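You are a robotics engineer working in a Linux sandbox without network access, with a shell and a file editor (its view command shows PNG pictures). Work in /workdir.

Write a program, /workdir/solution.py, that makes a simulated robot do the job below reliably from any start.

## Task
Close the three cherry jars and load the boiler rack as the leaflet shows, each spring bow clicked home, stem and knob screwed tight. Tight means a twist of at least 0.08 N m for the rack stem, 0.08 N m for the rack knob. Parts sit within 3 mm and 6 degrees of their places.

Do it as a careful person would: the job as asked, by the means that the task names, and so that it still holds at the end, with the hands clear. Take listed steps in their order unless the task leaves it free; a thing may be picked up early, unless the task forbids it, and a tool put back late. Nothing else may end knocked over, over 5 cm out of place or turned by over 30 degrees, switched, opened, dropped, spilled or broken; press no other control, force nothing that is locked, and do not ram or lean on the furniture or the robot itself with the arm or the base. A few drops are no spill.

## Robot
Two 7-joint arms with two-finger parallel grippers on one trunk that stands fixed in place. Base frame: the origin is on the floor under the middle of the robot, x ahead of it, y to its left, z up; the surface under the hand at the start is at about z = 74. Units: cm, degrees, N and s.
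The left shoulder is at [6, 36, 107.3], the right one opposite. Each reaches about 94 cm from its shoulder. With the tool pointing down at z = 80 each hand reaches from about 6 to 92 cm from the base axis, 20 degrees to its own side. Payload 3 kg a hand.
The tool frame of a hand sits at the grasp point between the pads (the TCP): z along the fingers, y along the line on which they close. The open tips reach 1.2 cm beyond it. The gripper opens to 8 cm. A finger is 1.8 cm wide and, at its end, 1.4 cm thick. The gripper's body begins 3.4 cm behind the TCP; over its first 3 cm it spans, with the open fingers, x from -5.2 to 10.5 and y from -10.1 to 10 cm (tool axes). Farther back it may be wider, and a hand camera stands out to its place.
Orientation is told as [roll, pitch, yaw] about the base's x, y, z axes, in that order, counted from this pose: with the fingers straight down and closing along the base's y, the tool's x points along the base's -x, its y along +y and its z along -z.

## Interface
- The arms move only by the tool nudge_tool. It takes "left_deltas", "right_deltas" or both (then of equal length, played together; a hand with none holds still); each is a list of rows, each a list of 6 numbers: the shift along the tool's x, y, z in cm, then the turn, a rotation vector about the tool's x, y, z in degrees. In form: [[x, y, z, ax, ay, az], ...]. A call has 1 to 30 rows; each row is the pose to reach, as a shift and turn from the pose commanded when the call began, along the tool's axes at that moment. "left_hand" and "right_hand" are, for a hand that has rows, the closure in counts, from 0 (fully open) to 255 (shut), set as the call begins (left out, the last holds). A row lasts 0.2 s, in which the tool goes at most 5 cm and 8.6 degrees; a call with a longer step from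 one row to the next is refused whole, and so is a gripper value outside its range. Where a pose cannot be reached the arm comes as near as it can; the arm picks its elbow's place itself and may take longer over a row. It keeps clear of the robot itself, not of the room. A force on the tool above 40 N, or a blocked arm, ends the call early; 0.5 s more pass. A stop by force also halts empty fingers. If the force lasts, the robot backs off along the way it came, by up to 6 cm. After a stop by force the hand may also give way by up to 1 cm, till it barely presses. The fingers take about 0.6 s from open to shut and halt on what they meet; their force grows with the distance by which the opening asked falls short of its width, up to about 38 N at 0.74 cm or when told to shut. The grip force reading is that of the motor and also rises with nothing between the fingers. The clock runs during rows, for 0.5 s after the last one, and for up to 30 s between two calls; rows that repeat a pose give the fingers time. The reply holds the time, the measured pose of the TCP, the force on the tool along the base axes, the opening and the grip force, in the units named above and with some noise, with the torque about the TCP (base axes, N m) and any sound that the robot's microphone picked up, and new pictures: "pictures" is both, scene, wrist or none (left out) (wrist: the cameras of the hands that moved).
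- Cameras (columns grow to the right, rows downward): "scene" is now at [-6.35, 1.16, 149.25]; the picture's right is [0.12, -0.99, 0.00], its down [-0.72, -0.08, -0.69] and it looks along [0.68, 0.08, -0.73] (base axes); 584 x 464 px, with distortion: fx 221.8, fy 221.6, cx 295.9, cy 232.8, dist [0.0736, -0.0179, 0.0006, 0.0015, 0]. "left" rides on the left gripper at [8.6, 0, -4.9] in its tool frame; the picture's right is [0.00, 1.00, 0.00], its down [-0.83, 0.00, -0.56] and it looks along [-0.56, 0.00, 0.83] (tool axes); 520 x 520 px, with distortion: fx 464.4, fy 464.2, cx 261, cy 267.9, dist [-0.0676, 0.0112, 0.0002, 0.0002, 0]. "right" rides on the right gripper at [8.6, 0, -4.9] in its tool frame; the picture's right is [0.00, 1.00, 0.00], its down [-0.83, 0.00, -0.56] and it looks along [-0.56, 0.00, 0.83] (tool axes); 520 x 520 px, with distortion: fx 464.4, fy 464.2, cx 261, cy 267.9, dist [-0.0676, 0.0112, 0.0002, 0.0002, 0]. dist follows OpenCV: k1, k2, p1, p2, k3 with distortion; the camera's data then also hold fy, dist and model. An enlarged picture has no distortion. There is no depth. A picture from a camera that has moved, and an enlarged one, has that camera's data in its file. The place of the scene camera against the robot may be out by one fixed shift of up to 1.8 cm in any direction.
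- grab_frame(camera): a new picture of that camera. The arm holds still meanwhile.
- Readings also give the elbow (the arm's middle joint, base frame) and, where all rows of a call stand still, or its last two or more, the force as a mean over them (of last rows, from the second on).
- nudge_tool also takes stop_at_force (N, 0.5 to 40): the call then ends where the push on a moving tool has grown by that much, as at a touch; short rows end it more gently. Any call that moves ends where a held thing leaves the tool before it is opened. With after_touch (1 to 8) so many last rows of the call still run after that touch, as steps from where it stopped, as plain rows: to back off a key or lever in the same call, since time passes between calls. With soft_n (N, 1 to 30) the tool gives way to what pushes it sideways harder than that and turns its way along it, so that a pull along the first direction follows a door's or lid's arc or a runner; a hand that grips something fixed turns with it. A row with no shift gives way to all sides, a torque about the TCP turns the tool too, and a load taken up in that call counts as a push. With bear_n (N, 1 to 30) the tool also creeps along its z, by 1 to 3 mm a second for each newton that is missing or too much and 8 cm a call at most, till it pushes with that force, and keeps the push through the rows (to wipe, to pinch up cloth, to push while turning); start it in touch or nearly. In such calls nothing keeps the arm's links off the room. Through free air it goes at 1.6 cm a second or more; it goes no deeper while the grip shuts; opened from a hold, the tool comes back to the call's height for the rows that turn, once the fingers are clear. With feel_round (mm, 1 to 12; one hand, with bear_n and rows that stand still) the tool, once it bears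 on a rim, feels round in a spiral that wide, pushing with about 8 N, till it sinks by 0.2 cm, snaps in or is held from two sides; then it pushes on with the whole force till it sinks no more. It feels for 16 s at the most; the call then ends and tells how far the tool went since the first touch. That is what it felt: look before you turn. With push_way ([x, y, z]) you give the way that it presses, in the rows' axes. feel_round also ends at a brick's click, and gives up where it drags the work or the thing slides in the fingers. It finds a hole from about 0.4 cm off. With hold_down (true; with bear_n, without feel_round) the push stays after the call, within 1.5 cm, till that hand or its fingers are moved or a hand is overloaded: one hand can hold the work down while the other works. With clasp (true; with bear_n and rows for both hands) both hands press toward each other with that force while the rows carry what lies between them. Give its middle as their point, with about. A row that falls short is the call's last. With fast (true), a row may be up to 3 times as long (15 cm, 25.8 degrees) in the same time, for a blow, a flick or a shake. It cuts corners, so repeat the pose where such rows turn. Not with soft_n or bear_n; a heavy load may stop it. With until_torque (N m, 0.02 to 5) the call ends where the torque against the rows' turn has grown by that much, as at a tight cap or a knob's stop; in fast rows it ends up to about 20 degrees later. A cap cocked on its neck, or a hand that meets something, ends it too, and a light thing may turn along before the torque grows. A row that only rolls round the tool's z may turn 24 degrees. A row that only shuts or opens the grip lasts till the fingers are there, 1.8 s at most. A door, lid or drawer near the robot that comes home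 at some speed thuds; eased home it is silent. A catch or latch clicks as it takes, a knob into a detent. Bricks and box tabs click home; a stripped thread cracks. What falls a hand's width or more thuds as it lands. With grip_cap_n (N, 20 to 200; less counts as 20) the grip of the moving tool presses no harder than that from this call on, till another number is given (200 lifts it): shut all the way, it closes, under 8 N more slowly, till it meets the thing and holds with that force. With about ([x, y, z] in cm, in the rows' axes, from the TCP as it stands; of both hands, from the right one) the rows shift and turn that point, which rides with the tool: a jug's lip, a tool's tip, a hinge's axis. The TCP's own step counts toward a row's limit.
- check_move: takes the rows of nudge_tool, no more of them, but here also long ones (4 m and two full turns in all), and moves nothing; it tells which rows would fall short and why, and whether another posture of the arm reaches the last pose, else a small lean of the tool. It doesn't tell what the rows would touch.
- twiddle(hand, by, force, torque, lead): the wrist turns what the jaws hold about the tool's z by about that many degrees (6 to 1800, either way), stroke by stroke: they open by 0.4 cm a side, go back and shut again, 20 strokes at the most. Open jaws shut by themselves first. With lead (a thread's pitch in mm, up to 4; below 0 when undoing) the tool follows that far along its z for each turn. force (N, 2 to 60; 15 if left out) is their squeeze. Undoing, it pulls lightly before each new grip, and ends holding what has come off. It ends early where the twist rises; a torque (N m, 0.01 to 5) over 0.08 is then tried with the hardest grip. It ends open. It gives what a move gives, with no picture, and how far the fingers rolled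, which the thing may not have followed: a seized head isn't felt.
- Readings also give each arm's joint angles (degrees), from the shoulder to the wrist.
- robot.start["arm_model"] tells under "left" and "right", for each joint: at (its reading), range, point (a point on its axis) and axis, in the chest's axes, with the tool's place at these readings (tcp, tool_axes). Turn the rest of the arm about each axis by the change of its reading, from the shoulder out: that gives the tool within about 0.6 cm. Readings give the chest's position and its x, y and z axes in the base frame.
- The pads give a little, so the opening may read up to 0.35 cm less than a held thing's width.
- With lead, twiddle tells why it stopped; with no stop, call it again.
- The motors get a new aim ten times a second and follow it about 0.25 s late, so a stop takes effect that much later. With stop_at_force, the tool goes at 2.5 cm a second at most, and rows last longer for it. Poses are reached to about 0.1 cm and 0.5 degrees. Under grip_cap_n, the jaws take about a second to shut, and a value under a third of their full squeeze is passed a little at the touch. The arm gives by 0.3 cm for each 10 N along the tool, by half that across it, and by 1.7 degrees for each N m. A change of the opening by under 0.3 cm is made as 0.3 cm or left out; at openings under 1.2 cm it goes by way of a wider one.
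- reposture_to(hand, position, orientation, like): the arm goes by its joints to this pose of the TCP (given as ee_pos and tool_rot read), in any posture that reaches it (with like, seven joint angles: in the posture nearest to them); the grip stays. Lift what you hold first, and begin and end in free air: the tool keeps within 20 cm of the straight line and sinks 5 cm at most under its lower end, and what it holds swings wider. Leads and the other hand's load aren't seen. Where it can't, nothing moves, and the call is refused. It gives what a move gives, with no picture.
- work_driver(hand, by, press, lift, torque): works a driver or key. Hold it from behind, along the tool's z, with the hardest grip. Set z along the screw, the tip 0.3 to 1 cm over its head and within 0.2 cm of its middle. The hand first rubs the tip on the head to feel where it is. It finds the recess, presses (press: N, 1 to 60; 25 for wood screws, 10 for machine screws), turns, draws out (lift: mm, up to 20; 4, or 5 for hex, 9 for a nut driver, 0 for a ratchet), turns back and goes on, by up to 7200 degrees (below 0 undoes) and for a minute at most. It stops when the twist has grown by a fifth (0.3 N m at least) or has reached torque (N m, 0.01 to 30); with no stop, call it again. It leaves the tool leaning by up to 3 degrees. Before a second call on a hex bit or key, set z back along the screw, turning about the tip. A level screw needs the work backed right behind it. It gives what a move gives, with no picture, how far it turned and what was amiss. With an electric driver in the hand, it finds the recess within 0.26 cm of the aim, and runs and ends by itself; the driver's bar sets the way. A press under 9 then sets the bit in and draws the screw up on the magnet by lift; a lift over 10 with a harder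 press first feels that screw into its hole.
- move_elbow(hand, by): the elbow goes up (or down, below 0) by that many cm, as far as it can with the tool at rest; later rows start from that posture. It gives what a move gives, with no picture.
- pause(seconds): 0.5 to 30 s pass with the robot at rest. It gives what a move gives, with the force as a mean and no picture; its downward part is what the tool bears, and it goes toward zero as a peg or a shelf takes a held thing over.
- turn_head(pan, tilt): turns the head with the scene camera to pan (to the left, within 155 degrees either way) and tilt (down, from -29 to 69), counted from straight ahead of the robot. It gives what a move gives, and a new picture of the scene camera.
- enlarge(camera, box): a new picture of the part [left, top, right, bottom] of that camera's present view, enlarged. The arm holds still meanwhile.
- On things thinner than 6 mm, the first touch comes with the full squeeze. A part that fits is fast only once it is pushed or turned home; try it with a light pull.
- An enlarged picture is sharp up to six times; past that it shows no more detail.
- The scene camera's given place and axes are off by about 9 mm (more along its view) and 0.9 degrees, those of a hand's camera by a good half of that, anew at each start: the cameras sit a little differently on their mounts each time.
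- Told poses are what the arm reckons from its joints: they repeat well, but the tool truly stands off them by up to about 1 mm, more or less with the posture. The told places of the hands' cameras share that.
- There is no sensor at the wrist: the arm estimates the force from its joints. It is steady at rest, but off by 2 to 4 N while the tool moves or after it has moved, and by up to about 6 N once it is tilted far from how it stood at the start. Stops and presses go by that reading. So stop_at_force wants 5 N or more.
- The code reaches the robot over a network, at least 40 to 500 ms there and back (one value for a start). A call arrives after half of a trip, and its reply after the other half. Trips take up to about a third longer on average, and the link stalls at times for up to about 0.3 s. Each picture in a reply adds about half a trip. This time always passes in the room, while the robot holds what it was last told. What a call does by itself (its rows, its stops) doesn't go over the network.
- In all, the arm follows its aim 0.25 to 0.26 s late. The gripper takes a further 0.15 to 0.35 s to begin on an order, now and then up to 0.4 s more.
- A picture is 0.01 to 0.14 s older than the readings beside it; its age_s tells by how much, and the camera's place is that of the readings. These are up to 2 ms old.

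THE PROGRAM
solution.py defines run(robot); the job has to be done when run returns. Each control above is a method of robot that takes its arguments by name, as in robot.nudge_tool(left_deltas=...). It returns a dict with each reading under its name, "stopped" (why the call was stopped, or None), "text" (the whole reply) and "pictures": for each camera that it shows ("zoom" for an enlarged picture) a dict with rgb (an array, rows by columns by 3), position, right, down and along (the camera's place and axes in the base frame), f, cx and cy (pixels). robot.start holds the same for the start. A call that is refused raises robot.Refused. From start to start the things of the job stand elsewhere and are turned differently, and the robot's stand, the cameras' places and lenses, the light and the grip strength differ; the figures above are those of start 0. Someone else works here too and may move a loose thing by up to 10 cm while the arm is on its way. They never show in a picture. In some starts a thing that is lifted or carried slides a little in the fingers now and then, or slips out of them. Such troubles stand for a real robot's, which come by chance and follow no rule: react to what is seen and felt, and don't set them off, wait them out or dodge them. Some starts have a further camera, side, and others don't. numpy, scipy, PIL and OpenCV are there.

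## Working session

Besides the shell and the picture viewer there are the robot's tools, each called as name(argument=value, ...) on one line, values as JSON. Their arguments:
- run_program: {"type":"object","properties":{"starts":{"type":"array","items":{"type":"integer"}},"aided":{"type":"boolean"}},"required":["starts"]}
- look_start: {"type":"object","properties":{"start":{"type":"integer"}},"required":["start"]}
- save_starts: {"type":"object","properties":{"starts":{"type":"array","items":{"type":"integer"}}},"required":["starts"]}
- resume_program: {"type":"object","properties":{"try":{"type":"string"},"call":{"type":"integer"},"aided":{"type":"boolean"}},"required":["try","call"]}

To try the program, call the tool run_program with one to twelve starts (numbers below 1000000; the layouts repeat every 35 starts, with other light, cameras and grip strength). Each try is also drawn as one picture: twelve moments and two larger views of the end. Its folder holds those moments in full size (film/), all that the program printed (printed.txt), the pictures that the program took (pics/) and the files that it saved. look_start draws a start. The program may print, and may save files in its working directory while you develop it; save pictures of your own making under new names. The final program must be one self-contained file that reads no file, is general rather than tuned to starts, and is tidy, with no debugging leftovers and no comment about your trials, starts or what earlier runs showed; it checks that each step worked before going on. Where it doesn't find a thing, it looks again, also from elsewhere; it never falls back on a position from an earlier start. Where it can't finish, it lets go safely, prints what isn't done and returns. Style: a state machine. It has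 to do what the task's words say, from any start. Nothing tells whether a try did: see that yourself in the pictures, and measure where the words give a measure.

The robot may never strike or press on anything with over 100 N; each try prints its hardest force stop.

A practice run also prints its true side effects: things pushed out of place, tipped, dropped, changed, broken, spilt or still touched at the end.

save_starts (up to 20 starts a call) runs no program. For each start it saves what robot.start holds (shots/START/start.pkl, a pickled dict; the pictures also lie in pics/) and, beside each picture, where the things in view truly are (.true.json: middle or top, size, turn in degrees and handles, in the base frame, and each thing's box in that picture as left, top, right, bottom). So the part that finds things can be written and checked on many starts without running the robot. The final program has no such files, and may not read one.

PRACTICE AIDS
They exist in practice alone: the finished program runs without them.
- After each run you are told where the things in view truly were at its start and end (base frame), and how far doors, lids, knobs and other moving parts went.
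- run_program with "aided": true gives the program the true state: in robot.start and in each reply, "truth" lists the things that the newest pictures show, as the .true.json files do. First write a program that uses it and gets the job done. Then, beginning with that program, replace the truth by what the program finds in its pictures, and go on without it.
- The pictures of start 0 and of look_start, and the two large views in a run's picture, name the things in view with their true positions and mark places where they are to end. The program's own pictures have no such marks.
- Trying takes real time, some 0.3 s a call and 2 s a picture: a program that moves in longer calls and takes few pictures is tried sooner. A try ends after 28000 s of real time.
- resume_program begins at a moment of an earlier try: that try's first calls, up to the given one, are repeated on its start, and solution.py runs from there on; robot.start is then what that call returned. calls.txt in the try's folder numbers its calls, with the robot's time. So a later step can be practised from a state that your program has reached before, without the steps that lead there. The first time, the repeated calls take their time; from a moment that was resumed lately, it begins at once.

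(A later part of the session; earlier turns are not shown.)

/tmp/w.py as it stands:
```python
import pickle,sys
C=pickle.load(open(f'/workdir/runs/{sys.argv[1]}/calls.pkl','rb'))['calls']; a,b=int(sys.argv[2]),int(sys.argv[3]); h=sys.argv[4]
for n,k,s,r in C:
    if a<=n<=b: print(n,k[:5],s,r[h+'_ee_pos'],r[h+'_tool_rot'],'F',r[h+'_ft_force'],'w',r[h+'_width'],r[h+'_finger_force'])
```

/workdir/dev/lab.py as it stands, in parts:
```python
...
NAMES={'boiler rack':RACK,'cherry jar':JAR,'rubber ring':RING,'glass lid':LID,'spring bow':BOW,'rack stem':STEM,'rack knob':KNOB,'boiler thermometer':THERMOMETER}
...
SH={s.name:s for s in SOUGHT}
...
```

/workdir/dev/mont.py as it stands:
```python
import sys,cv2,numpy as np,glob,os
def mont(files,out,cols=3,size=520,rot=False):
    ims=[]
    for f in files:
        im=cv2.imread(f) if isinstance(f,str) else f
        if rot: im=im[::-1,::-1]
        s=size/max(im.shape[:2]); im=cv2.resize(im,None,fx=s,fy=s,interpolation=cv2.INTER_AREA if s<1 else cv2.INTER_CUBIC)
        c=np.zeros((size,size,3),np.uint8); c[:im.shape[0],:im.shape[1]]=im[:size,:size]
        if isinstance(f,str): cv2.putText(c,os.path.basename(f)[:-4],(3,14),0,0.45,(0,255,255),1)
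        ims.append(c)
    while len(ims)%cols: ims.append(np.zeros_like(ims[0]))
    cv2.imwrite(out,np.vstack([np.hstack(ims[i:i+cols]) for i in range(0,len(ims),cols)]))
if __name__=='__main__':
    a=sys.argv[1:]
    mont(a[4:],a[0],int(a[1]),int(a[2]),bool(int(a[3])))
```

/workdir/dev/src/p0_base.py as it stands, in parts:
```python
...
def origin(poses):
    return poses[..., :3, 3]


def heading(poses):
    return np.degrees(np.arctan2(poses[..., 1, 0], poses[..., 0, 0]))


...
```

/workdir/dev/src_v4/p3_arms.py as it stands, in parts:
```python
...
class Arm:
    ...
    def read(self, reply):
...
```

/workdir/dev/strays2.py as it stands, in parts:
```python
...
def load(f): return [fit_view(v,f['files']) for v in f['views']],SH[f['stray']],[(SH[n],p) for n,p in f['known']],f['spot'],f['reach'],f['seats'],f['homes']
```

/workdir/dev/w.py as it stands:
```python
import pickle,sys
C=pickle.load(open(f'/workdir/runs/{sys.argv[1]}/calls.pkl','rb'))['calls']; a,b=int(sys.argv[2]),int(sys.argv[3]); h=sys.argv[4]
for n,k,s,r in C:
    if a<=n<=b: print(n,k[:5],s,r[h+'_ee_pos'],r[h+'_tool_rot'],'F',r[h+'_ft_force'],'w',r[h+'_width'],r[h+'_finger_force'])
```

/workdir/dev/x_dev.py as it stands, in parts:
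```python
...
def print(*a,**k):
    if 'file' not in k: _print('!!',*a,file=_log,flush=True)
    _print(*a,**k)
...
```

run_program(starts=[89,74,141,142,147,148,150,153], aided=true)

```text
start 89: the program ran to its end; ended at 1544 s after 494 calls; force stops 0; side effects: none; picture: runs/036_start89/film.png
truly, at the start (base frame, cm): boiler rack middle [42.3, 10.8, 76.3], turned -86.0 degrees; cherry jar middle [49.5, 26.1, 78.1], turned 22.0 degrees; rubber ring middle [43.7, -9.1, 76.5], turned -163.0 degrees; glass lid middle [52.3, -6.5, 77.0], turned -73.0 degrees; cherry jar middle [75.2, 23.7, 78.1], turned 117.0 degrees; rubber ring middle [46.2, -17.2, 76.5], turned -163.0 degrees; glass lid middle [54.7, -14.6, 77.0], turned -73.0 degrees; cherry jar middle [55.8, 38.4, 78.1], turned 116.0 degrees; rubber ring middle [48.6, -25.3, 76.5], turned -163.0 degrees; glass lid middle [57.2, -22.7, 77.0], turned -73.0 degrees; boiler thermometer middle [64.9, 37.5, 84.2], turned -90.0 degrees; spring bow middle [69.0, -35.4, 74.6], turned 157.0 degrees; spring bow middle [75.3, -22.4, 74.6], turned 2.0 degrees; spring bow middle [64.7, 5.6, 74.6], turned -29.0 degrees; rack stem middle [64.8, 23.5, 83.1], turned -90.0 degrees; rack knob middle [64.9, 30.5, 78.1], turned -90.0 degrees
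truly, at the end (base frame, cm): boiler rack middle [42.2, 11.0, 76.3], turned -86.0 degrees; cherry jar middle [39.2, 15.7, 79.3], turned 155.0 degrees; rubber ring middle [38.9, 16.1, 82.7], turned 125.0 degrees; glass lid middle [47.9, 11.2, 83.4], turned 149.0 degrees; cherry jar middle [39.9, 5.8, 79.3], turned 123.0 degrees; rubber ring middle [48.3, 11.3, 82.7], turned 4.0 degrees; glass lid middle [39.2, 15.7, 83.4], turned -121.0 degrees; cherry jar middle [47.9, 11.3, 79.3], turned -45.0 degrees; rubber ring middle [39.8, 5.3, 82.7], turned -115.0 degrees; glass lid middle [40.0, 5.8, 83.4], turned 180.0 degrees; boiler thermometer middle [46.4, 4.9, 83.4], turned 27.0 degrees; spring bow middle [47.9, 11.3, 83.3], turned -86.0 degrees; spring bow middle [39.9, 5.8, 83.3], turned -26.0 degrees; spring bow middle [39.2, 15.7, 83.3], turned -146.0 degrees; rack stem middle [42.2, 11.0, 82.9], turned -22.0 degrees; rack knob middle [42.2, 11.0, 90.9], turned -155.0 degrees
The jars are closed and the rack is loaded.

start 74: the program ran to its end; ended at 1581 s after 526 calls; force stops 0; side effects: none; picture: runs/036_start74/film.png
truly, at the start (base frame, cm): boiler rack middle [64.5, -3.9, 76.3], turned -18.0 degrees; cherry jar middle [41.0, 16.9, 78.1], turned 133.0 degrees; rubber ring middle [45.3, -26.5, 76.5], turned 172.0 degrees; glass lid middle [54.1, -27.8, 77.0], turned -98.0 degrees; cherry jar middle [77.1, 32.0, 78.1], turned -29.0 degrees; rubber ring middle [44.1, -34.9, 76.5], turned 172.0 degrees; glass lid middle [52.9, -36.2, 77.0], turned -98.0 degrees; cherry jar middle [76.9, 16.3, 78.1], turned 51.0 degrees; rubber ring middle [42.9, -43.4, 76.5], turned 172.0 degrees; glass lid middle [51.7, -44.6, 77.0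], turned -98.0 degrees; boiler thermometer middle [60.6, 29.9, 84.2], turned -106.0 degrees; spring bow middle [75.5, -26.5, 74.6], turned 103.0 degrees; spring bow middle [66.9, -43.4, 74.6], turned -158.0 degrees; spring bow middle [68.8, -18.6, 74.6], turned 178.0 degrees; rack stem middle [56.6, 16.4, 83.1], turned -106.0 degrees; rack knob middle [58.6, 23.1, 78.1], turned -106.0 degrees
truly, at the end (base frame, cm): boiler rack middle [64.4, -3.9, 76.3], turned -18.0 degrees; cherry jar middle [68.3, -8.1, 79.3], turned 70.0 degrees; rubber ring middle [58.5, -5.2, 82.7], turned -168.0 degrees; glass lid middle [68.3, -8.2, 83.4], turned 19.0 degrees; cherry jar middle [66.2, 1.5, 79.3], turned -40.0 degrees; rubber ring middle [66.3, 1.9, 82.7], turned 72.0 degrees; glass lid middle [59.2, -5.1, 83.4], turned -131.0 degrees; cherry jar middle [59.1, -5.1, 79.3], turned -57.0 degrees; rubber ring middle [68.7, -8.6, 82.7], turned -48.0 degrees; glass lid middle [66.2, 1.5, 83.4], turned 42.0 degrees; boiler thermometer middle [71.5, -2.4, 83.4], turned 125.0 degrees; spring bow middle [59.1, -5.1, 83.3], turned 102.0 degrees; spring bow middle [66.2, 1.5, 83.3], turned -19.0 degrees; spring bow middle [68.3, -8.1, 83.3], turned 42.0 degrees; rack stem middle [64.4, -3.9, 82.9], turned -90.0 degrees; rack knob middle [64.4, -3.9, 90.9], turned 134.0 degrees
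hand_over: stopped in row 4 (right hand): the held thing left the tool; the commanded pose is now the measured one
The jars are closed and the rack is loaded.

start 141: the program ran to its end; ended at 1092 s after 415 calls; force stops 0; side effects: none; picture: runs/036_start141/film.png
truly, at the start (base frame, cm): boiler rack middle [61.4, 6.9, 76.3], turned 97.0 degrees; cherry jar middle [55.4, 39.1, 78.1], turned 10.0 degrees; rubber ring middle [50.2, -10.2, 76.5], turned 158.0 degrees; glass lid middle [58.5, -13.6, 77.0], turned -112.0 degrees; cherry jar middle [63.3, 27.9, 78.1], turned -168.0 degrees; rubber ring middle [47.0, -18.0, 76.5], turned 158.0 degrees; glass lid middle [55.2, -21.4, 77.0], turned -112.0 degrees; cherry jar middle [81.9, 28.8, 78.1], turned -8.0 degrees; rubber ring middle [43.8, -25.9, 76.5], turned 158.0 degrees; glass lid middle [52.0, -29.3, 77.0], turned -112.0 degrees; boiler thermometer middle [74.0, 37.0, 84.2], turned -90.0 degrees; spring bow middle [81.9, -2.0, 74.6], turned 121.0 degrees; spring bow middle [53.3, -39.9, 74.6], turned 33.0 degrees; spring bow middle [86.4, -19.5, 74.6], turned -137.0 degrees; rack stem middle [74.0, 23.0, 83.1], turned -90.0 degrees; rack knob middle [74.0, 30.0, 78.1], turned -90.0 degrees
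truly, at the end (base frame, cm): boiler rack middle [61.4, 6.9, 76.3], turned 97.0 degrees; cherry jar middle [63.7, 11.9, 79.3], turned 85.0 degrees; rubber ring middle [63.9, 12.3, 82.7], turned 66.0 degrees; glass lid middle [64.9, 2.3, 83.4], turned -9.0 degrees; cherry jar middle [64.9, 2.3, 79.3], turned 138.0 degrees; rubber ring middle [35.9, 0.6, 74.1], turned 82.0 degrees; glass lid middle [63.7, 11.8, 83.4], turned 108.0 degrees; cherry jar middle [55.9, 6.1, 79.3], turned -42.0 degrees; rubber ring middle [65.3, 1.9, 82.7], turned -54.0 degrees; glass lid middle [35.9, 0.0, 74.8], turned 82.0 degrees; boiler thermometer middle [74.0, 37.0, 84.2], turned -90.0 degrees; spring bow middle [81.9, -2.0, 74.6], turned 121.0 degrees; spring bow middle [36.3, 16.4, 74.6], turned -44.0 degrees; spring bow middle [67.4, -35.9, 74.6], turned 90.0 degrees; rack stem middle [74.0, 23.0, 83.1], turned -90.0 degrees; rack knob middle [74.0, 30.0, 78.1], turned -90.0 degrees
locate: the jar isn't where it was
insert: the lid didn't go home
insert: the lid didn't go home
No hand can get a lid to its place.
Not in place: 1 x lid, 3 x bow, 1 x stem, 1 x knob, 1 x thermometer.

start 142: the program ran to its end; ended at 1670 s after 541 calls; force stops 0; side effects: none; picture: runs/036_start142/film.png
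truly, at the start (base frame, cm): boiler rack middle [55.5, 5.4, 76.3], turned 171.0 degrees; cherry jar middle [59.7, 30.5, 78.1], turned 168.0 degrees; rubber ring middle [48.1, -16.5, 76.5], turned -152.0 degrees; glass lid middle [55.9, -12.3, 77.0], turned -62.0 degrees; cherry jar middle [67.6, 24.4, 78.1], turned 91.0 degrees; rubber ring middle [52.1, -24.0, 76.5], turned -152.0 degrees; glass lid middle [59.9, -19.8, 77.0], turned -62.0 degrees; cherry jar middle [38.7, 19.6, 78.1], turned 110.0 degrees; rubber ring middle [56.2, -31.5, 76.5], turned -152.0 degrees; glass lid middle [64.0, -27.3, 77.0], turned -62.0 degrees; boiler thermometer middle [76.4, 25.2, 84.2], turned -92.0 degrees; spring bow middle [78.5, -1.8, 74.6], turned -144.0 degrees; spring bow middle [92.9, -32.8, 74.6], turned 8.0 degrees; spring bow middle [69.9, -43.0, 74.6], turned -141.0 degrees; rack stem middle [76.0, 11.2, 83.1], turned -92.0 degrees; rack knob middle [76.2, 18.2, 78.1], turned -92.0 degrees
truly, at the end (base frame, cm): boiler rack middle [55.4, 5.4, 76.3], turned 171.0 degrees; cherry jar middle [54.6, -0.3, 79.3], turned -171.0 degrees; rubber ring middle [54.4, -0.8, 82.7], turned -99.0 degrees; glass lid middle [51.1, 9.0, 83.4], turned 87.0 degrees; cherry jar middle [60.8, 7.4, 79.3], turned -76.0 degrees; rubber ring middle [61.2, 7.5, 82.7], turned 21.0 degrees; glass lid middle [60.8, 7.4, 83.4], turned 119.0 degrees; cherry jar middle [51.2, 9.0, 79.3], turned 147.0 degrees; rubber ring middle [50.9, 9.3, 82.7], turned 143.0 degrees; glass lid middle [54.5, -0.2, 83.4], turned -146.0 degrees; boiler thermometer middle [48.5, 2.8, 83.4], turned -109.0 degrees; spring bow middle [54.6, -0.3, 83.3], turned -9.0 degrees; spring bow middle [51.2, 9.0, 83.3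], turned -129.0 degrees; spring bow middle [60.8, 7.4, 83.3], turned 111.0 degrees; rack stem middle [55.4, 5.4, 82.9], turned 85.0 degrees; rack knob middle [55.4, 5.4, 90.9], turned 112.0 degrees
The jars are closed and the rack is loaded.

start 147: the program ran to its end; ended at 1855 s after 639 calls; force stops 0; side effects: none; picture: runs/036_start147/film.png
truly, at the start (base frame, cm): boiler rack middle [55.9, 10.7, 76.3], turned -153.0 degrees; cherry jar middle [51.0, 32.2, 78.1], turned 132.0 degrees; rubber ring middle [64.3, -11.5, 76.5], turned -175.0 degrees; glass lid middle [73.2, -10.7, 77.0], turned -85.0 degrees; cherry jar middle [76.1, 9.3, 78.1], turned -16.0 degrees; rubber ring middle [65.0, -19.9, 76.5], turned -175.0 degrees; glass lid middle [73.9, -19.2, 77.0], turned -85.0 degrees; cherry jar middle [85.8, 34.6, 78.1], turned 40.0 degrees; rubber ring middle [65.7, -28.4, 76.5], turned -175.0 degrees; glass lid middle [74.6, -27.7, 77.0], turned -85.0 degrees; boiler thermometer middle [73.1, 39.2, 84.2], turned -84.0 degrees; spring bow middle [90.8, -24.8, 74.6], turned 39.0 degrees; spring bow middle [52.7, -12.9, 74.6], turned -84.0 degrees; spring bow middle [82.7, -0.8, 74.6], turned -32.0 degrees; rack stem middle [74.6, 25.3, 83.1], turned -84.0 degrees; rack knob middle [73.8, 32.3, 78.1], turned -84.0 degrees
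truly, at the end (base frame, cm): boiler rack middle [55.9, 10.7, 76.3], turned -153.0 degrees; cherry jar middle [50.4, 11.1, 79.3], turned 62.0 degrees; rubber ring middle [58.8, 5.3, 82.7], turned -65.0 degrees; glass lid middle [50.5, 11.1, 83.4], turned 20.0 degrees; cherry jar middle [58.5, 5.8, 79.3], turned 160.0 degrees; rubber ring middle [59.3, 15.8, 82.7], turned 57.0 degrees; glass lid middle [59.1, 15.5, 83.4], turned -138.0 degrees; cherry jar middle [59.1, 15.4, 79.3], turned -151.0 degrees; rubber ring middle [49.9, 11.1, 82.7], turned 176.0 degrees; glass lid middle [58.6, 5.8, 83.4], turned -89.0 degrees; boiler thermometer middle [51.9, 4.5, 83.4], turned -112.0 degrees; spring bow middle [59.1, 15.4, 83.3], turned 147.0 degrees; spring bow middle [50.4, 11.1, 83.3], turned -93.0 degrees; spring bow middle [58.5, 5.8, 83.3], turned -153.0 degrees; rack stem middle [55.9, 10.7, 82.9], turned -75.0 degrees; rack knob middle [55.9, 10.7, 90.9], turned -89.0 degrees
carry: stopped in row 4 (right hand): the held thing left the tool; the commanded pose is now the measured one
locate: the bow isn't where it was
grasp: stopped in row 5 (right hand): the held thing left the tool; the commanded pose is now the measured one
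The jars are closed and the rack is loaded.

start 148: the program ran to its end; ended at 1551 s after 523 calls; force stops 0; side effects: none; picture: runs/036_start148/film.png
truly, at the start (base frame, cm): boiler rack middle [54.8, 2.7, 76.3], turned -39.0 degrees; cherry jar middle [48.7, 25.8, 78.1], turned 56.0 degrees; rubber ring middle [49.0, -20.2, 76.5], turned -168.0 degrees; glass lid middle [57.8, -18.4, 77.0], turned -78.0 degrees; cherry jar middle [65.1, 20.7, 78.1], turned -6.0 degrees; rubber ring middle [50.8, -28.5, 76.5], turned -168.0 degrees; glass lid middle [59.5, -26.7, 77.0], turned -78.0 degrees; cherry jar middle [64.1, 34.7, 78.1], turned -30.0 degrees; rubber ring middle [52.6, -36.9, 76.5], turned -168.0 degrees; glass lid middle [61.3, -35.0, 77.0], turned -78.0 degrees; boiler thermometer middle [82.3, 35.1, 84.2], turned -111.0 degrees; spring bow middle [72.1, -25.2, 74.6], turned 96.0 degrees; spring bow middle [73.0, -40.7, 74.6], turned 44.0 degrees; spring bow middle [86.3, -29.5, 74.6], turned 80.0 degrees; rack stem middle [77.1, 22.0, 83.1], turned -111.0 degrees; rack knob middle [79.7, 28.6, 78.1], turned -111.0 degrees
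truly, at the end (base frame, cm): boiler rack middle [54.8, 2.7, 76.3], turned -39.0 degrees; cherry jar middle [49.4, 3.5, 79.3], turned -103.0 degrees; rubber ring middle [57.0, -3.1, 82.7], turned -70.0 degrees; glass lid middle [56.8, -2.6, 83.4], turned -13.0 degrees; cherry jar middle [56.8, -2.6, 79.3], turned 120.0 degrees; rubber ring middle [58.8, 7.5, 82.7], turned 50.0 degrees; glass lid middle [58.4, 7.0, 83.4], turned -138.0 degrees; cherry jar middle [58.5, 7.1, 79.3], turned 140.0 degrees; rubber ring middle [48.9, 3.6, 82.7], turned 170.0 degrees; glass lid middle [49.3, 3.5, 83.4], turned 29.0 degrees; boiler thermometer middle [62.0, 1.5, 83.4], turned 99.0 degrees; spring bow middle [56.8, -2.6, 83.3], turned 21.0 degrees; spring bow middle [58.5, 7.1, 83.3], turned 141.0 degrees; spring bow middle [49.4, 3.5, 83.3], turned -99.0 degrees; rack stem middle [54.8, 2.7, 82.9], turned -22.0 degrees; rack knob middle [54.8, 2.7, 90.9], turned 101.0 degrees
locate: the bow isn't where it was
carry: stopped in row 5 (right hand): the held thing left the tool; the commanded pose is now the measured one
The jars are closed and the rack is loaded.

start 150: the program ran to its end; ended at 2210 s after 733 calls; force stops 0; side effects: none; picture: runs/036_start150/film.png
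truly, at the start (base frame, cm): boiler rack middle [59.0, 13.1, 76.3], turned -98.0 degrees; cherry jar middle [44.3, 34.4, 78.1], turned 134.0 degrees; rubber ring middle [51.0, -7.4, 76.5], turned 164.0 degrees; glass lid middle [59.5, -9.8, 77.0], turned -106.0 degrees; cherry jar middle [33.3, 41.9, 78.1], turned 109.0 degrees; rubber ring middle [48.6, -15.5, 76.5], turned 164.0 degrees; glass lid middle [57.2, -18.0, 77.0], turned -106.0 degrees; cherry jar middle [39.1, 51.4, 78.1], turned 106.0 degrees; rubber ring middle [46.3, -23.7, 76.5], turned 164.0 degrees; glass lid middle [54.8, -26.2, 77.0], turned -106.0 degrees; boiler thermometer middle [68.6, 42.8, 84.2], turned -110.0 degrees; spring bow middle [78.9, -18.6, 74.6], turned 2.0 degrees; spring bow middle [88.4, -6.3, 74.6], turned 128.0 degrees; spring bow middle [70.2, -23.1, 74.6], turned 99.0 degrees; rack stem middle [63.9, 29.7, 83.1], turned -110.0 degrees; rack knob middle [66.2, 36.3, 78.1], turned -110.0 degrees
truly, at the end (base frame, cm): boiler rack middle [59.0, 13.0, 76.3], turned -98.0 degrees; cherry jar middle [57.0, 18.1, 79.3], turned 59.0 degrees; rubber ring middle [56.8, 18.5, 82.7], turned 112.0 degrees; glass lid middle [55.7, 8.4, 83.4], turned -7.0 degrees; cherry jar middle [64.7, 12.3, 79.3], turned 109.0 degrees; rubber ring middle [65.2, 12.2, 82.7], turned -8.0 degrees; glass lid middle [57.0, 18.0, 83.4], turned 169.0 degrees; cherry jar middle [55.7, 8.5, 79.3], turned 10.0 degrees; rubber ring middle [55.5, 8.0, 82.7], turned -126.0 degrees; glass lid middle [64.7, 12.2, 83.4], turned 66.0 degrees; boiler thermometer middle [61.8, 6.2, 83.4], turned -6.0 degrees; spring bow middle [55.7, 8.5, 83.3], turned -37.0 degrees; spring bow middle [64.7, 12.3, 83.3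], turned 82.0 degrees; spring bow middle [57.0, 18.1, 83.3], turned 23.0 degrees; rack stem middle [59.0, 13.0, 82.9], turned 69.0 degrees; rack knob middle [59.0, 13.0, 90.9], turned 43.0 degrees
insert: the ring didn't go home
grasp: stopped in row 5 (right hand): the held thing left the tool; the commanded pose is now the measured one
insert: the lid didn't go home
insert: the lid didn't go home
grasp: stopped in row 5 (right hand): the held thing left the tool; the commanded pose is now the measured one
insert: the knob didn't go home
insert: the knob didn't go home
The jars are closed and the rack is loaded.

start 153: the program ran to its end; ended at 1657 s after 489 calls; force stops 0; side effects: none; picture: runs/036_start153/film.png
truly, at the start (base frame, cm): boiler rack middle [72.3, 15.1, 76.3], turned -110.0 degrees; cherry jar middle [53.2, 27.7, 78.1], turned 9.0 degrees; rubber ring middle [58.8, -3.5, 76.5], turned 180.0 degrees; glass lid middle [67.7, -3.5, 77.0], turned -90.0 degrees; cherry jar middle [61.0, 46.8, 78.1], turned -97.0 degrees; rubber ring middle [58.8, -12.0, 76.5], turned 180.0 degrees; glass lid middle [67.7, -12.0, 77.0], turned -90.0 degrees; cherry jar middle [78.6, 61.4, 78.1], turned 43.0 degrees; rubber ring middle [58.8, -20.5, 76.5], turned 180.0 degrees; glass lid middle [67.7, -20.5, 77.0], turned -90.0 degrees; boiler thermometer middle [73.6, 48.7, 84.2], turned -86.0 degrees; spring bow middle [42.1, 3.1, 74.6], turned 6.0 degrees; spring bow middle [45.8, 13.6, 74.6], turned 105.0 degrees; spring bow middle [81.1, -26.6, 74.6], turned 69.0 degrees; rack stem middle [74.7, 34.8, 83.1], turned -86.0 degrees; rack knob middle [74.2, 41.7, 78.1], turned -86.0 degrees
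truly, at the end (base frame, cm): boiler rack middle [72.3, 15.0, 76.3], turned -110.0 degrees; cherry jar middle [77.5, 13.2, 79.3], turned -169.0 degrees; rubber ring middle [67.7, 11.0, 82.7], turned -139.0 degrees; glass lid middle [71.3, 20.4, 83.4], turned 141.0 degrees; cherry jar middle [71.3, 20.5, 79.3], turned 4.0 degrees; rubber ring middle [78.0, 13.1, 82.7], turned -20.0 degrees; glass lid middle [77.5, 13.2, 83.4], turned -88.0 degrees; cherry jar middle [68.1, 11.3, 79.3], turned -37.0 degrees; rubber ring middle [71.2, 21.0, 82.7], turned 101.0 degrees; glass lid middle [68.1, 11.4, 83.4], turned 85.0 degrees; boiler thermometer middle [73.5, 7.8, 83.4], turned -22.0 degrees; spring bow middle [77.5, 13.2, 83.3], turned 70.0 degrees; spring bow middle [71.3, 20.5, 83.3], turned 10.0 degrees; spring bow middle [68.1, 11.3, 83.3], turned -49.0 degrees; rack stem middle [72.3, 15.0, 82.9], turned -18.0 degrees; rack knob middle [72.3, 15.0, 90.9], turned -134.0 degrees
The jars are closed and the rack is loaded.
```

```bash
cd /workdir; sed -i 's/; s\/0\\.(\[0-9\])\/.\\1\/g/; s\/([^0-9])0\\.([0-9])\/\\1.\\2\/g/' dev/lg.sh; cat dev/lg.sh; dev/lg.sh runs/036_start141/log.txt | awk '/PLAN ring/{p=1} p' | sed -n 1,135p | cut -c1-150
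```

```text
#!/bin/bash
# compact view of a log
sed -E 's/(left|right) hand out of reach, approached as far as the arm can/SHORT/; s/stopped in row ([0-9]+) \((left|right) hand\): the force on the tool changed by as much as was asked.*/TOUCH r\1/; s/nudge_tool //; s/ q= / /; s/ +/ /g; s/\[ /[/g; s/ \]/]/g; s/moved=/mv/; s/([^0-9])0\.([0-9])/\1.\2/g' "$@" | cut -c1-210
 PLAN ring at [50.83 -10.43 76.4] left cost=2.8 tilt=0 roll=-109 i=0 
[215] t=639.3 locate
 [219] ring ok sup=.82/.82 sh=.92 mv[-.15 .01 -.07] err=[.01 -.04 -.07] dyaw=-.2 tilt=.0/0
 [221] ring ok sup=.83/.82 sh=.92 mv[-.02 -.01 0.] err=[-0. -.05 -.07] dyaw=-.4 tilt=.0/0
[221] t=658.2 grasp
[226] t=668.1 carry
 [230] held ring ok sup=.73/.74 sh=.98 mv[.14 -.13 .09] err=[-.02 0. -.06] dyaw=-.3 tilt=1.4/2
 [230] rack ok sup=.69/.69 sh=.27 mv[-.03 .02 -0.] err=[0. -.08 .05] dyaw=-.1 tilt=.0/0
 [230] jar ok sup=.60/.60 sh=.80 mv[.02 -.03 -0.] err=[.01 -.07 0.] tilt=.0/0
 [233] held ring ok sup=.77/.77 sh=.98 mv[-.01 -0. .01] err=[-.06 -.06 -.11] dyaw=.0 tilt=.1/0
 [233] rack ok sup=.67/.66 sh=.23 mv[-.02 -.02 -0.] err=[-.01 -.1 .05] dyaw=-.1 tilt=.0/0
 [233] jar ok sup=.54/.54 sh=.84 mv[0. -0. -0.] err=[-0. -.1 -0.] tilt=.0/0
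[234] t=690.5 insert
[235] t=693.1 release
[237] t=696.1 check
 [239] rack ok sup=.70/.70 sh=.25 mv[-0. .03 -0.] err=[-.01 -.07 .05] dyaw=-.1 tilt=.0/0
 [239] ring ok sup=.80/.81 sh=1.00 mv[-.07 -.03 -.06] err=[-.08 -.04 -.06] dyaw=.4 tilt=.1/0
[239] t=697.4 choose
 PLAN ring at [47.58 -18.29 76.4] left cost=2.8 tilt=0 roll=-103 i=0 
[239] t=697.4 locate
 [243] ring ok sup=.82/.83 sh=.99 mv[-.12 -.01 -.05] err=[0. -.1 -.05] dyaw=-.4 tilt=.0/0
 [245] ring ok sup=.84/.84 sh=.93 mv[-.04 .01 -.02] err=[-.04 -.09 -.06] dyaw=-.4 tilt=.0/0
[245] t=715.1 grasp
[250] t=724.8 carry
 [251] elbow left off [-9.55 -7.22 3.36] roll -24 -> [-3.71 -2.57 .71] -10 moved [.02 .03 .02 0. 0. 0.]
 [253] held ring ok sup=.79/.79 sh=.98 mv[.01 .18 .07] err=[.05 -.08 -.04] dyaw=.5 tilt=1.2/1
 [253] rack ok sup=.70/.70 sh=.26 mv[.06 -.05 -0.] err=[.04 -.12 .05] dyaw=-.3 tilt=.0/0
 [253] jar ok sup=.56/.55 sh=.81 mv[.01 -.02 -0.] err=[.01 -.05 -0.] tilt=.0/0
 [256] held ring ok sup=.80/.80 sh=.98 mv[0. -.01 0.] err=[-.03 -.08 -.09] dyaw=.3 tilt=.3/0
 [256] rack ok sup=.70/.70 sh=.19 mv[-.03 -0. -0.] err=[.01 -.12 .05] dyaw=-.2 tilt=.0/0
 [256] jar ok sup=.57/.57 sh=.82 mv[-0. .01 -0.] err=[-.03 -.05 -0.] tilt=.0/0
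 [259] held ring ok sup=.80/.80 sh=.98 mv[0. -.01 -0.] err=[-.04 -.04 -.09] dyaw=-.3 tilt=.3/0
 [259] rack ok sup=.68/.68 sh=.19 mv[-0. .01 -0.] err=[.01 -.11 .05] dyaw=-.3 tilt=.0/0
 [259] jar ok sup=.57/.57 sh=.82 mv[-0. 0. -0.] err=[-.03 -.03 -0.] tilt=.0/0
 [262] held ring ok sup=.80/.80 sh=.98 mv[0. -.01 -0.] err=[-.04 -.05 -.09] dyaw=.6 tilt=.3/0
 [262] rack ok sup=.68/.68 sh=.19 mv[0. 0. -0.] err=[.01 -.11 .05] dyaw=-.3 tilt=.0/0
 [262] jar ok sup=.57/.57 sh=.83 mv[0. 0. -0.] err=[-.03 -.03 -0.] tilt=.0/0
[264] t=749.8 insert
 [265] left p=[51.81, 5.48, 83.45] F=[1.4, -.3, .5] w=1.08 TOUCH r9
[265] t=752.4 release
[267] t=755.4 check
 [269] rack ok sup=.73/.73 sh=.24 mv[0. 0. -0.] err=[.01 -.11 .05] dyaw=-.2 tilt=.0/0
 [269] ring ok sup=.77/.46W sh=1.00 mv[-.01 -.24 .36] err=[-.03 -.05 -.16] dyaw=-.2 tilt=9.0/10
 [272] rack ok sup=.66/.66 sh=.64 mv[-.02 -.02 -0.] err=[-.01 -.13 .05] dyaw=.2 tilt=.0/0
 [272] ring ok sup=.80/.82 sh=1.00 mv[.04 -.21 -.01] err=[0. -.06 -.51] dyaw=.3 tilt=.1/10
[272] t=764.5 choose
 PLAN ring at [44.34 -26.16 76.4] left cost=3.0 tilt=0 roll=-97 i=0 
[272] t=764.5 locate
 [275] ring ok sup=.84/.84 sh=1.00 mv[-.12 .03 -.04] err=[-.04 -.05 -.04] dyaw=-.3 tilt=.0/0
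 [277] ring ok sup=.83/.83 sh=.92 mv[-.03 -.04 -.03] err=[-.07 -.08 -.06] dyaw=-.4 tilt=.0/0
[277] t=774.8 grasp
[282] t=785.0 carry
 [285] held ring ok sup=.76/.77 sh=.98 mv[-.24 -.1 .14] err=[.02 -.07 -.09] dyaw=-.0 tilt=2.1/3
 [285] rack ok sup=.66/.66 sh=.18 mv[.06 .05 -0.] err=[.05 -.08 .05] dyaw=-.1 tilt=.0/0
 [285] jar ok sup=.62/.62 sh=.84 mv[.02 0. -0.] err=[.01 -.02 -0.] tilt=.0/0
 [288] held ring ok sup=.76/.76 sh=.98 mv[.01 .01 .01] err=[.01 -.01 -.01] dyaw=.1 tilt=.2/0
 [288] rack ok sup=.64/.64 sh=.17 mv[-.03 -0. -0.] err=[.02 -.08 .05] dyaw=-.1 tilt=.0/0
 [288] jar ok sup=.57/.57 sh=.85 mv[-.01 -.01 -0.] err=[-.02 -.03 -0.] tilt=.0/0
 [291] held ring ok sup=.75/.74 sh=.98 mv[.01 .01 0.] err=[.02 -.01 -.02] dyaw=-.1 tilt=.3/0
 [291] rack ok sup=.63/.63 sh=.17 mv[.01 0. -0.] err=[.03 -.08 .05] dyaw=-.1 tilt=.0/0
 [291] jar ok sup=.57/.57 sh=.84 mv[0. -0. -0.] err=[-.01 -.03 -0.] tilt=.0/0
[292] t=806.6 insert
[293] t=809.1 release
[295] t=812.3 check
 [297] rack ok sup=.68/.70 sh=.15 mv[-.01 0. -0.] err=[.02 -.07 .05] dyaw=-.1 tilt=.0/0
 [297] ring ok sup=.73/.72 sh=1.00 mv[.09 -.04 -.03] err=[-.03 -.07 -.03] dyaw=.5 tilt=.2/0
[297] t=813.5 choose
 PLAN lid at [55.36 -21.49 76.4] left cost=1.0 tilt=0 roll=109 i=1 
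[297] t=813.5 locate
 [299] lid ok sup=.58/.57 sh=.92 mv[-.11 .01 -.05] err=[.05 -.08 -.05] tilt=.0/0
 [301] lid ok sup=.65/.65 sh=.77 mv[-.03 -0. .05] err=[.02 -.09 0.] tilt=.0/0
[301] t=845.7 grasp
[306] t=856.0 carry
 [309] held lid ok sup=.60/.33W sh=.94 mv[-.04 .07 -.45] err=[0. .01 .01] tilt=.1/0
 [309] rack ok sup=.67/.67 sh=.67 mv[-.02 0. 0.] err=[.01 -.07 .05] dyaw=-.2 tilt=.0/0
 [309] jar ok sup=.48/.48 sh=.71 mv[-.02 .01 -0.] err=[.01 -.06 -0.] tilt=.0/0
 [312] held lid ok sup=.60/.59 sh=.94 mv[0. .01 .01] err=[.02 .02 .04] tilt=.2/0
 [312] rack ok sup=.69/.69 sh=.59 mv[-0. -0. 0.] err=[.01 -.07 .05] dyaw=-.2 tilt=.0/0
 [312] jar ok sup=.43/.43 sh=.72 mv[.02 .01 -0.] err=[.03 -.05 -0.] tilt=.0/0
 [315] held lid ok sup=.57/.57 sh=.94 mv[0. 0. -0.] err=[.02 -.01 .03] tilt=.2/0
 [315] rack ok sup=.67/.67 sh=.60 mv[-0. -.03 0.] err=[0. -.1 .05] dyaw=-.3 tilt=.0/0
 [315] jar ok sup=.41/.41 sh=.72 mv[-0. -.01 0.] err=[.02 -.09 -0.] tilt=.0/0
[316] t=877.3 insert
 [317] left p=[63.75, 11.85, 84.72] F=[-.2, 1.5, 1.7] w=5.58 TOUCH r10
[317] t=879.9 release
[319] t=883.2 check
 [321] rack ok sup=.63/.63 sh=.70 mv[-.02 .02 0.] err=[-.01 -.09 .05] dyaw=-.2 tilt=.0/0
 [321] lid ok sup=.54/.59 sh=1.00 mv[.04 -.13 .02] err=[.04 0. .07] tilt=.4/0
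[321] t=884.4 choose
 PLAN lid at [58.51 -13.76 76.4] left cost=1.0 tilt=0 roll=-83 i=2 
[321] t=884.4 locate
 [323] lid ok sup=.59/.58 sh=1.00 mv[-.04 .13 -.01] err=[-.03 -.03 -.01] tilt=.0/0
 [325] lid ok sup=.58/.58 sh=1.00 mv[-.02 .01 -0.] err=[-.05 -.01 -.01] tilt=.0/0
[325] t=902.0 grasp
[330] t=911.5 carry
 [332] held lid ok sup=.69/.69 sh=.85 mv[-.1 .03 .01] err=[-.02 -.11 -0.] tilt=.5/0
 [332] rack ok sup=.62/.62 sh=.38 mv[.04 -.02 0.] err=[.02 -.1 .05] dyaw=-.2 tilt=.0/0
 [332] jar ok sup=.48/.48 sh=.79 mv[.02 -.03 0.] err=[-.01 -.09 -0.] tilt=.0/0
 [335] held lid ok sup=.69/.69 sh=.85 mv[-0. 0. 0.] err=[.03 -.07 -.01] tilt=.1/0
 [335] rack ok sup=.60/.60 sh=.38 mv[-.01 .03 0.] err=[.01 -.08 .05] dyaw=-.2 tilt=.0/0
 [335] jar ok sup=.43/.42 sh=.80 mv[0. -.04 0.] err=[-.01 -.1 -0.] tilt=.0/0
[336] t=926.2 insert
 [337] left p=[65.01, 2.21, 84.51] F=[.1, .4, 2.0] w=5.7 TOUCH r9
[337] t=928.6 release
[339] t=931.9 check
 [341] rack ok sup=.66/.66 sh=.37 mv[.02 -.02 -0.] err=[.04 -.1 .05] dyaw=-.1 tilt=.0/0
 [341] lid ok sup=.67/.73 sh=1.00 mv[.03 .06 -.01] err=[.04 -.06 .04] tilt=1.0/0
[341] t=933.1 choose
 PLAN lid at [52.12 -29.38 76.4] left cost=3.6 tilt=10 roll=39 i=20 
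[341] t=933.1 locate
 [343] lid ok sup=.65/.64 sh=.94 mv[-.1 .04 -.02] err=[.01 -.05 -.02] tilt=.0/0
 [345] lid ok sup=.68/.67 sh=.89 mv[-0. .01 .04] err=[.01 -.03 .03] tilt=.0/0
[345] t=942.8 grasp
[350] t=952.3 carry
 [352] held lid ok sup=.69/.69 sh=.97 mv[-.05 .09 -.02] err=[0. -.12 .06] tilt=.3/0
 [352] rack ok sup=.58/.58 sh=.38 mv[-.03 -.02 0.] err=[.01 -.12 .05] dyaw=-.2 tilt=.0/0
 [352] jar ok sup=.44/.44 sh=.81 mv[.06 -.02 0.] err=[-.07 -.07 -0.] tilt=.0/0
 [355] held lid ok sup=.60/.60 sh=.97 mv[0. 0. .01] err=[-.01 -0. -.02] tilt=.3/0
 [355] rack ok sup=.57/.57 sh=.40 mv[.01 .03 0.] err=[.02 -.09 .05] dyaw=-.2 tilt=.0/0
 [355] jar ok sup=.42/.42 sh=.79 mv[.01 .01 0.] err=[-.05 -.03 -0.] tilt=.0/0
 [358] held lid ok sup=.60/.60 sh=.97 mv[-0. .01 0.] err=[-.02 -.01 -.04] tilt=.1/0
 [358] rack ok sup=.58/.58 sh=.40 mv[0. 0. -0.] err=[.02 -.09 .05] dyaw=-.2 tilt=.0/0
 [358] jar ok sup=.43/.43 sh=.78 mv[0. 0. -0.] err=[-.05 -.03 -0.] tilt=.0/0
 [361] held lid ok sup=.60/.60 sh=.97 mv[0. -0. 0.] err=[-.02 -.01 -.04] tilt=.1/0
 [361] rack ok sup=.58/.58 sh=.40 mv[-0. 0. -0.] err=[.02 -.09 .05] dyaw=-.2 tilt=.0/0
 [361] jar ok sup=.45/.45 sh=.78 mv[0. 0. 0.] err=[-.05 -.02 -0.] tilt=.0/0
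[363] t=975.3 insert
 [364] left p=[56.08, 6.14, 85.18] F=[1.2, -.4, 1.2] w=5.67 TOUCH r7
 [365] left p=[56.08, 6.15, 85.17] F=[.6, .3, 1.4] w=5.67 TOUCH r3
!! insert: the lid didn't go home
[365] t=978.6 recover
[366] t=980.8 choose
[366] t=980.8 carry
 [368] held lid ok sup=.63/.63 sh=.97 mv[0. 0. 0.] err=[-.05 -.06 .04] tilt=.2/0
 [368] rack ok sup=.60/.60 sh=.40 mv[0. -.02 0.] err=[.02 -.11 .05] dyaw=-.2 tilt=.0/0
```

```bash
cd /workdir; python3 dev/w.py 036_start141 250 268 left; python3 dev/w.py 036_start141 351 365 left; cat > /tmp/t2.py <<'E'
exec(open('/workdir/dev/lab.py').read())
F=pickle.load(open('/workdir/runs/036_start141/fits.pkl','rb'))
for f in F:
    if f.get('n') in (253,256,259,262,352,355,358,361) and f['shape']!='rack': print(f['n'],f['shape'],origin(f['pose']),[ (t['centre'],t['tilt']) for t in f['truth'] if NAMES.get(t['name']) is SH[f['shape']] and norm(t['centre'][:2]-origin(f['pose'])[:2])<2])
E
python3 /tmp/t2.py
```

```text
250 nudge grasp [43.59, -16.71, 81.96] [-0.1, 0.1, 157.7] F [1.1, -0.4, 1.4] w 1.09 32.2
251 move_ carry [43.6, -16.75, 81.94] [-0.1, 0.1, 157.7] F [0.0, 0.2, 0.3] w 1.09 31.9
252 nudge carry [51.77, 5.63, 87.83] [0.2, 0.1, -173.3] F [1.4, -0.4, -0.2] w 1.09 32.1
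254 nudge carry [51.77, 5.49, 87.82] [-0.3, -0.9, -174.8] F [1.0, -1.5, -1.1] w 1.09 32.3
255 nudge carry [51.79, 5.55, 84.83] [-0.4, -1.0, -175.3] F [2.4, 0.2, 1.0] w 1.09 32.0
257 nudge carry [51.79, 5.54, 84.84] [-0.3, -1.0, -174.8] F [2.3, 0.5, 0.5] w 1.09 31.8
258 nudge carry [51.79, 5.55, 84.84] [-0.3, -1.0, -174.8] F [2.3, 0.5, 0.4] w 1.09 32.0
260 nudge carry [51.79, 5.55, 84.84] [-0.3, -1.0, -174.8] F [2.3, 0.5, 0.5] w 1.09 32.2
261 nudge carry [51.79, 5.54, 84.84] [-0.3, -1.0, -174.8] F [2.4, 0.5, 0.4] w 1.09 31.9
263 nudge carry [51.79, 5.55, 84.84] [-0.3, -1.0, -174.8] F [2.4, 0.6, 0.4] w 1.09 32.0
264 nudge carry [51.7, 5.53, 84.74] [-0.3, -1.0, -174.8] F [2.5, 0.4, 0.5] w 1.09 31.9
265 nudge insert [51.81, 5.48, 83.45] [-0.5, -0.4, -174.7] F [1.4, -0.3, 0.5] w 1.08 31.4
266 nudge release [51.81, 5.48, 83.5] [-0.5, -0.4, -174.7] F [0.7, 1.6, -0.2] w 2.18 0.0
267 nudge release [51.81, 5.47, 85.66] [-0.5, -0.4, -174.7] F [2.7, -0.3, 1.1] w 2.18 0.1
268 nudge check [51.76, 5.46, 89.71] [-0.5, -0.4, -174.7] F [1.0, 1.2, 0.5] w 2.18 0.0
351 nudge carry [55.99, 6.19, 88.81] [-0.1, -10.0, -113.1] F [0.2, 0.4, 0.4] w 5.67 32.0
353 nudge carry [56.06, 6.08, 88.77] [0.4, -9.8, -113.2] F [-0.5, -0.4, 0.9] w 5.67 32.3
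354 nudge carry [56.04, 6.07, 85.83] [0.4, -9.8, -113.2] F [-0.9, 2.0, -0.7] w 5.67 32.2
356 nudge carry [56.04, 6.08, 85.82] [0.4, -9.8, -113.2] F [-0.9, 2.0, -0.7] w 5.67 31.8
357 nudge carry [56.05, 6.07, 85.8] [-0.1, -10.0, -113.1] F [0.0, 1.7, -0.3] w 5.67 32.5
359 nudge carry [56.05, 6.07, 85.81] [-0.1, -10.0, -113.1] F [0.0, 1.7, -0.2] w 5.67 32.1
360 nudge carry [56.05, 6.07, 85.81] [-0.1, -10.0, -113.1] F [0.0, 1.7, -0.3] w 5.67 32.1
362 nudge carry [56.06, 6.13, 85.78] [0.4, -10.2, -113.2] F [0.7, 0.9, 1.2] w 5.67 31.9
363 nudge carry [56.05, 6.12, 85.77] [0.4, -10.2, -113.2] F [0.7, 0.9, 1.2] w 5.67 32.1
364 nudge insert [56.08, 6.14, 85.18] [0.4, -10.2, -113.2] F [1.2, -0.4, 1.2] w 5.67 31.8
365 nudge insert [56.08, 6.15, 85.17] [0.2, -10.0, -113.2] F [0.6, 0.3, 1.4] w 5.67 32.5
253 ring [55.85  6.09 87.27] [([55.3, 6.1, 87.4], 1)]
253 jar [55.91  6.05 75.2 ] [([55.9, 6.1, 79.3], 0)]
256 ring [55.86  5.87 84.21] [([55.4, 5.9, 84.4], 0)]
256 jar [55.87  6.05 75.2 ] [([55.9, 6.1, 79.3], 0)]
259 ring [55.86  5.91 84.21] [([55.4, 5.9, 84.4], 0)]
259 jar [55.87  6.07 75.2 ] [([55.9, 6.1, 79.3], 0)]
262 ring [55.86  5.91 84.21] [([55.4, 5.9, 84.4], 0)]
262 jar [55.87  6.07 75.2 ] [([55.9, 6.1, 79.3], 0)]
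352 lid [55.9   5.98 87.26] [([55.9, 6.1, 87.8], 0)]
352 jar [55.93  6.03 75.2 ] [([56.0, 6.1, 79.3], 0)]
355 lid [55.99  5.9  84.28] [([56.0, 5.9, 84.9], 0)]
355 jar [55.95  6.07 75.2 ] [([56.0, 6.1, 79.3], 0)]
358 lid [55.98  5.89 84.26] [([56.0, 5.9, 84.9], 0)]
358 jar [55.95  6.07 75.2 ] [([56.0, 6.1, 79.3], 0)]
361 lid [55.98  5.89 84.26] [([56.0, 5.9, 84.9], 0)]
361 jar [55.95  6.08 75.2 ] [([56.0, 6.1, 79.3], 0)]
```

```bash
cd /workdir; cat > /tmp/t2.py <<'E'
exec(open('/workdir/dev/lab.py').read())
F=pickle.load(open('/workdir/runs/036_start141/fits.pkl','rb'))
for f in F:
    if f.get('n') in (253,256,259,262,355,358) and f['shape']!='rack': print(f['n'],f['shape'],origin(f['pose']),heading(f['pose']).round(1),f['pose'][:3,2].round(4), None if f['pivot'] is None else origin(f['pivot']))
W=pickle.load(open('/workdir/runs/036_start141/calls.pkl','rb'))['worlds']
np.set_printoptions(precision=4)
for w in W:
    if w['n'] in (214,215,239,272):
        for t in w['things']:
            if t[0] in('jar','rack'): print(w['n'],t[0],origin(t[1]),t[1][:3,2],t[2],t[3],t[4])
E
python3 /tmp/t2.py; sed -n '250,266p' runs/036_start141/calls.txt | cut -c1-330
```

```text
253 ring [55.85  6.09 87.27] -171.5 [-0.02  0.01  1.  ] [51.74  5.44 87.81]
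253 jar [55.91  6.05 75.2 ] -173.3 [-0.  0.  1.] None
256 ring [55.86  5.87 84.21] -173.7 [0. 0. 1.] [51.75  5.36 84.83]
256 jar [55.87  6.05 75.2 ] -173.2 [-0.  0.  1.] None
259 ring [55.86  5.91 84.21] -173.3 [0.   0.01 1.  ] [51.74  5.38 84.83]
259 jar [55.87  6.07 75.2 ] -173.3 [-0.  0.  1.] None
262 ring [55.86  5.91 84.21] -173.4 [0. 0. 1.] [51.74  5.38 84.83]
262 jar [55.87  6.07 75.2 ] -173.3 [-0.  0.  1.] None
355 lid [55.99  5.9  84.28] -53.1 [-0.01  0.    1.  ] [56.09  5.94 85.83]
355 jar [55.95  6.07 75.2 ] -173.2 [-0.  0.  1.] None
358 lid [55.98  5.89 84.26] -53.1 [ 0. -0.  1.] [56.08  5.93 85.8 ]
358 jar [55.95  6.07 75.2 ] -173.2 [-0.  0.  1.] None
215 rack [61.4321  6.7973 74.    ] [-0.  0.  1.] 0.1 False None
215 jar [63.72   11.9349 75.2   ] [-0.  0.  1.] 0.1 True 2
215 jar [64.8697  2.2523 75.2   ] [-0.  0.  1.] 0.1 True 2
215 jar [55.8899  6.074  75.2   ] [-0.  0.  1.] 0.1 True 2
239 rack [61.387   6.8289 74.    ] [-0.  0.  1.] 0.1 False None
239 jar [63.6928 11.9331 75.2   ] [-0.  0.  1.] 0.1 True 2
239 jar [64.8283  2.2866 75.2   ] [-0.  0.  1.] 0.1 True 2
239 jar [55.8454  6.101  75.2   ] [-0.  0.  1.] 0.1 True 2
272 rack [61.392   6.7724 74.    ] [-0.  0.  1.] 0.1 False None
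272 jar [63.6742 11.8872 75.2   ] [-0.  0.  1.] 0.1 True 2
272 jar [64.8542  2.246  75.2   ] [-0.  0.  1.] 0.1 True 2
272 jar [55.8573  6.0078 75.2   ] [-0.  0.  1.] 0.1 True 2
250 724.8 s nudge_tool
251 726.3 s move_elbow
252 728.9 s nudge_tool
253 729.0 s enlarge
254 732.3 s nudge_tool
255 734.9 s nudge_tool
256 735.0 s enlarge
257 738.8 s nudge_tool
258 739.9 s nudge_tool
259 740.0 s enlarge
260 743.8 s nudge_tool
261 744.9 s nudge_tool
262 745.0 s enlarge
263 748.8 s nudge_tool
264 749.8 s nudge_tool
265 752.4 s nudge_tool
266 753.8 s nudge_tool
```

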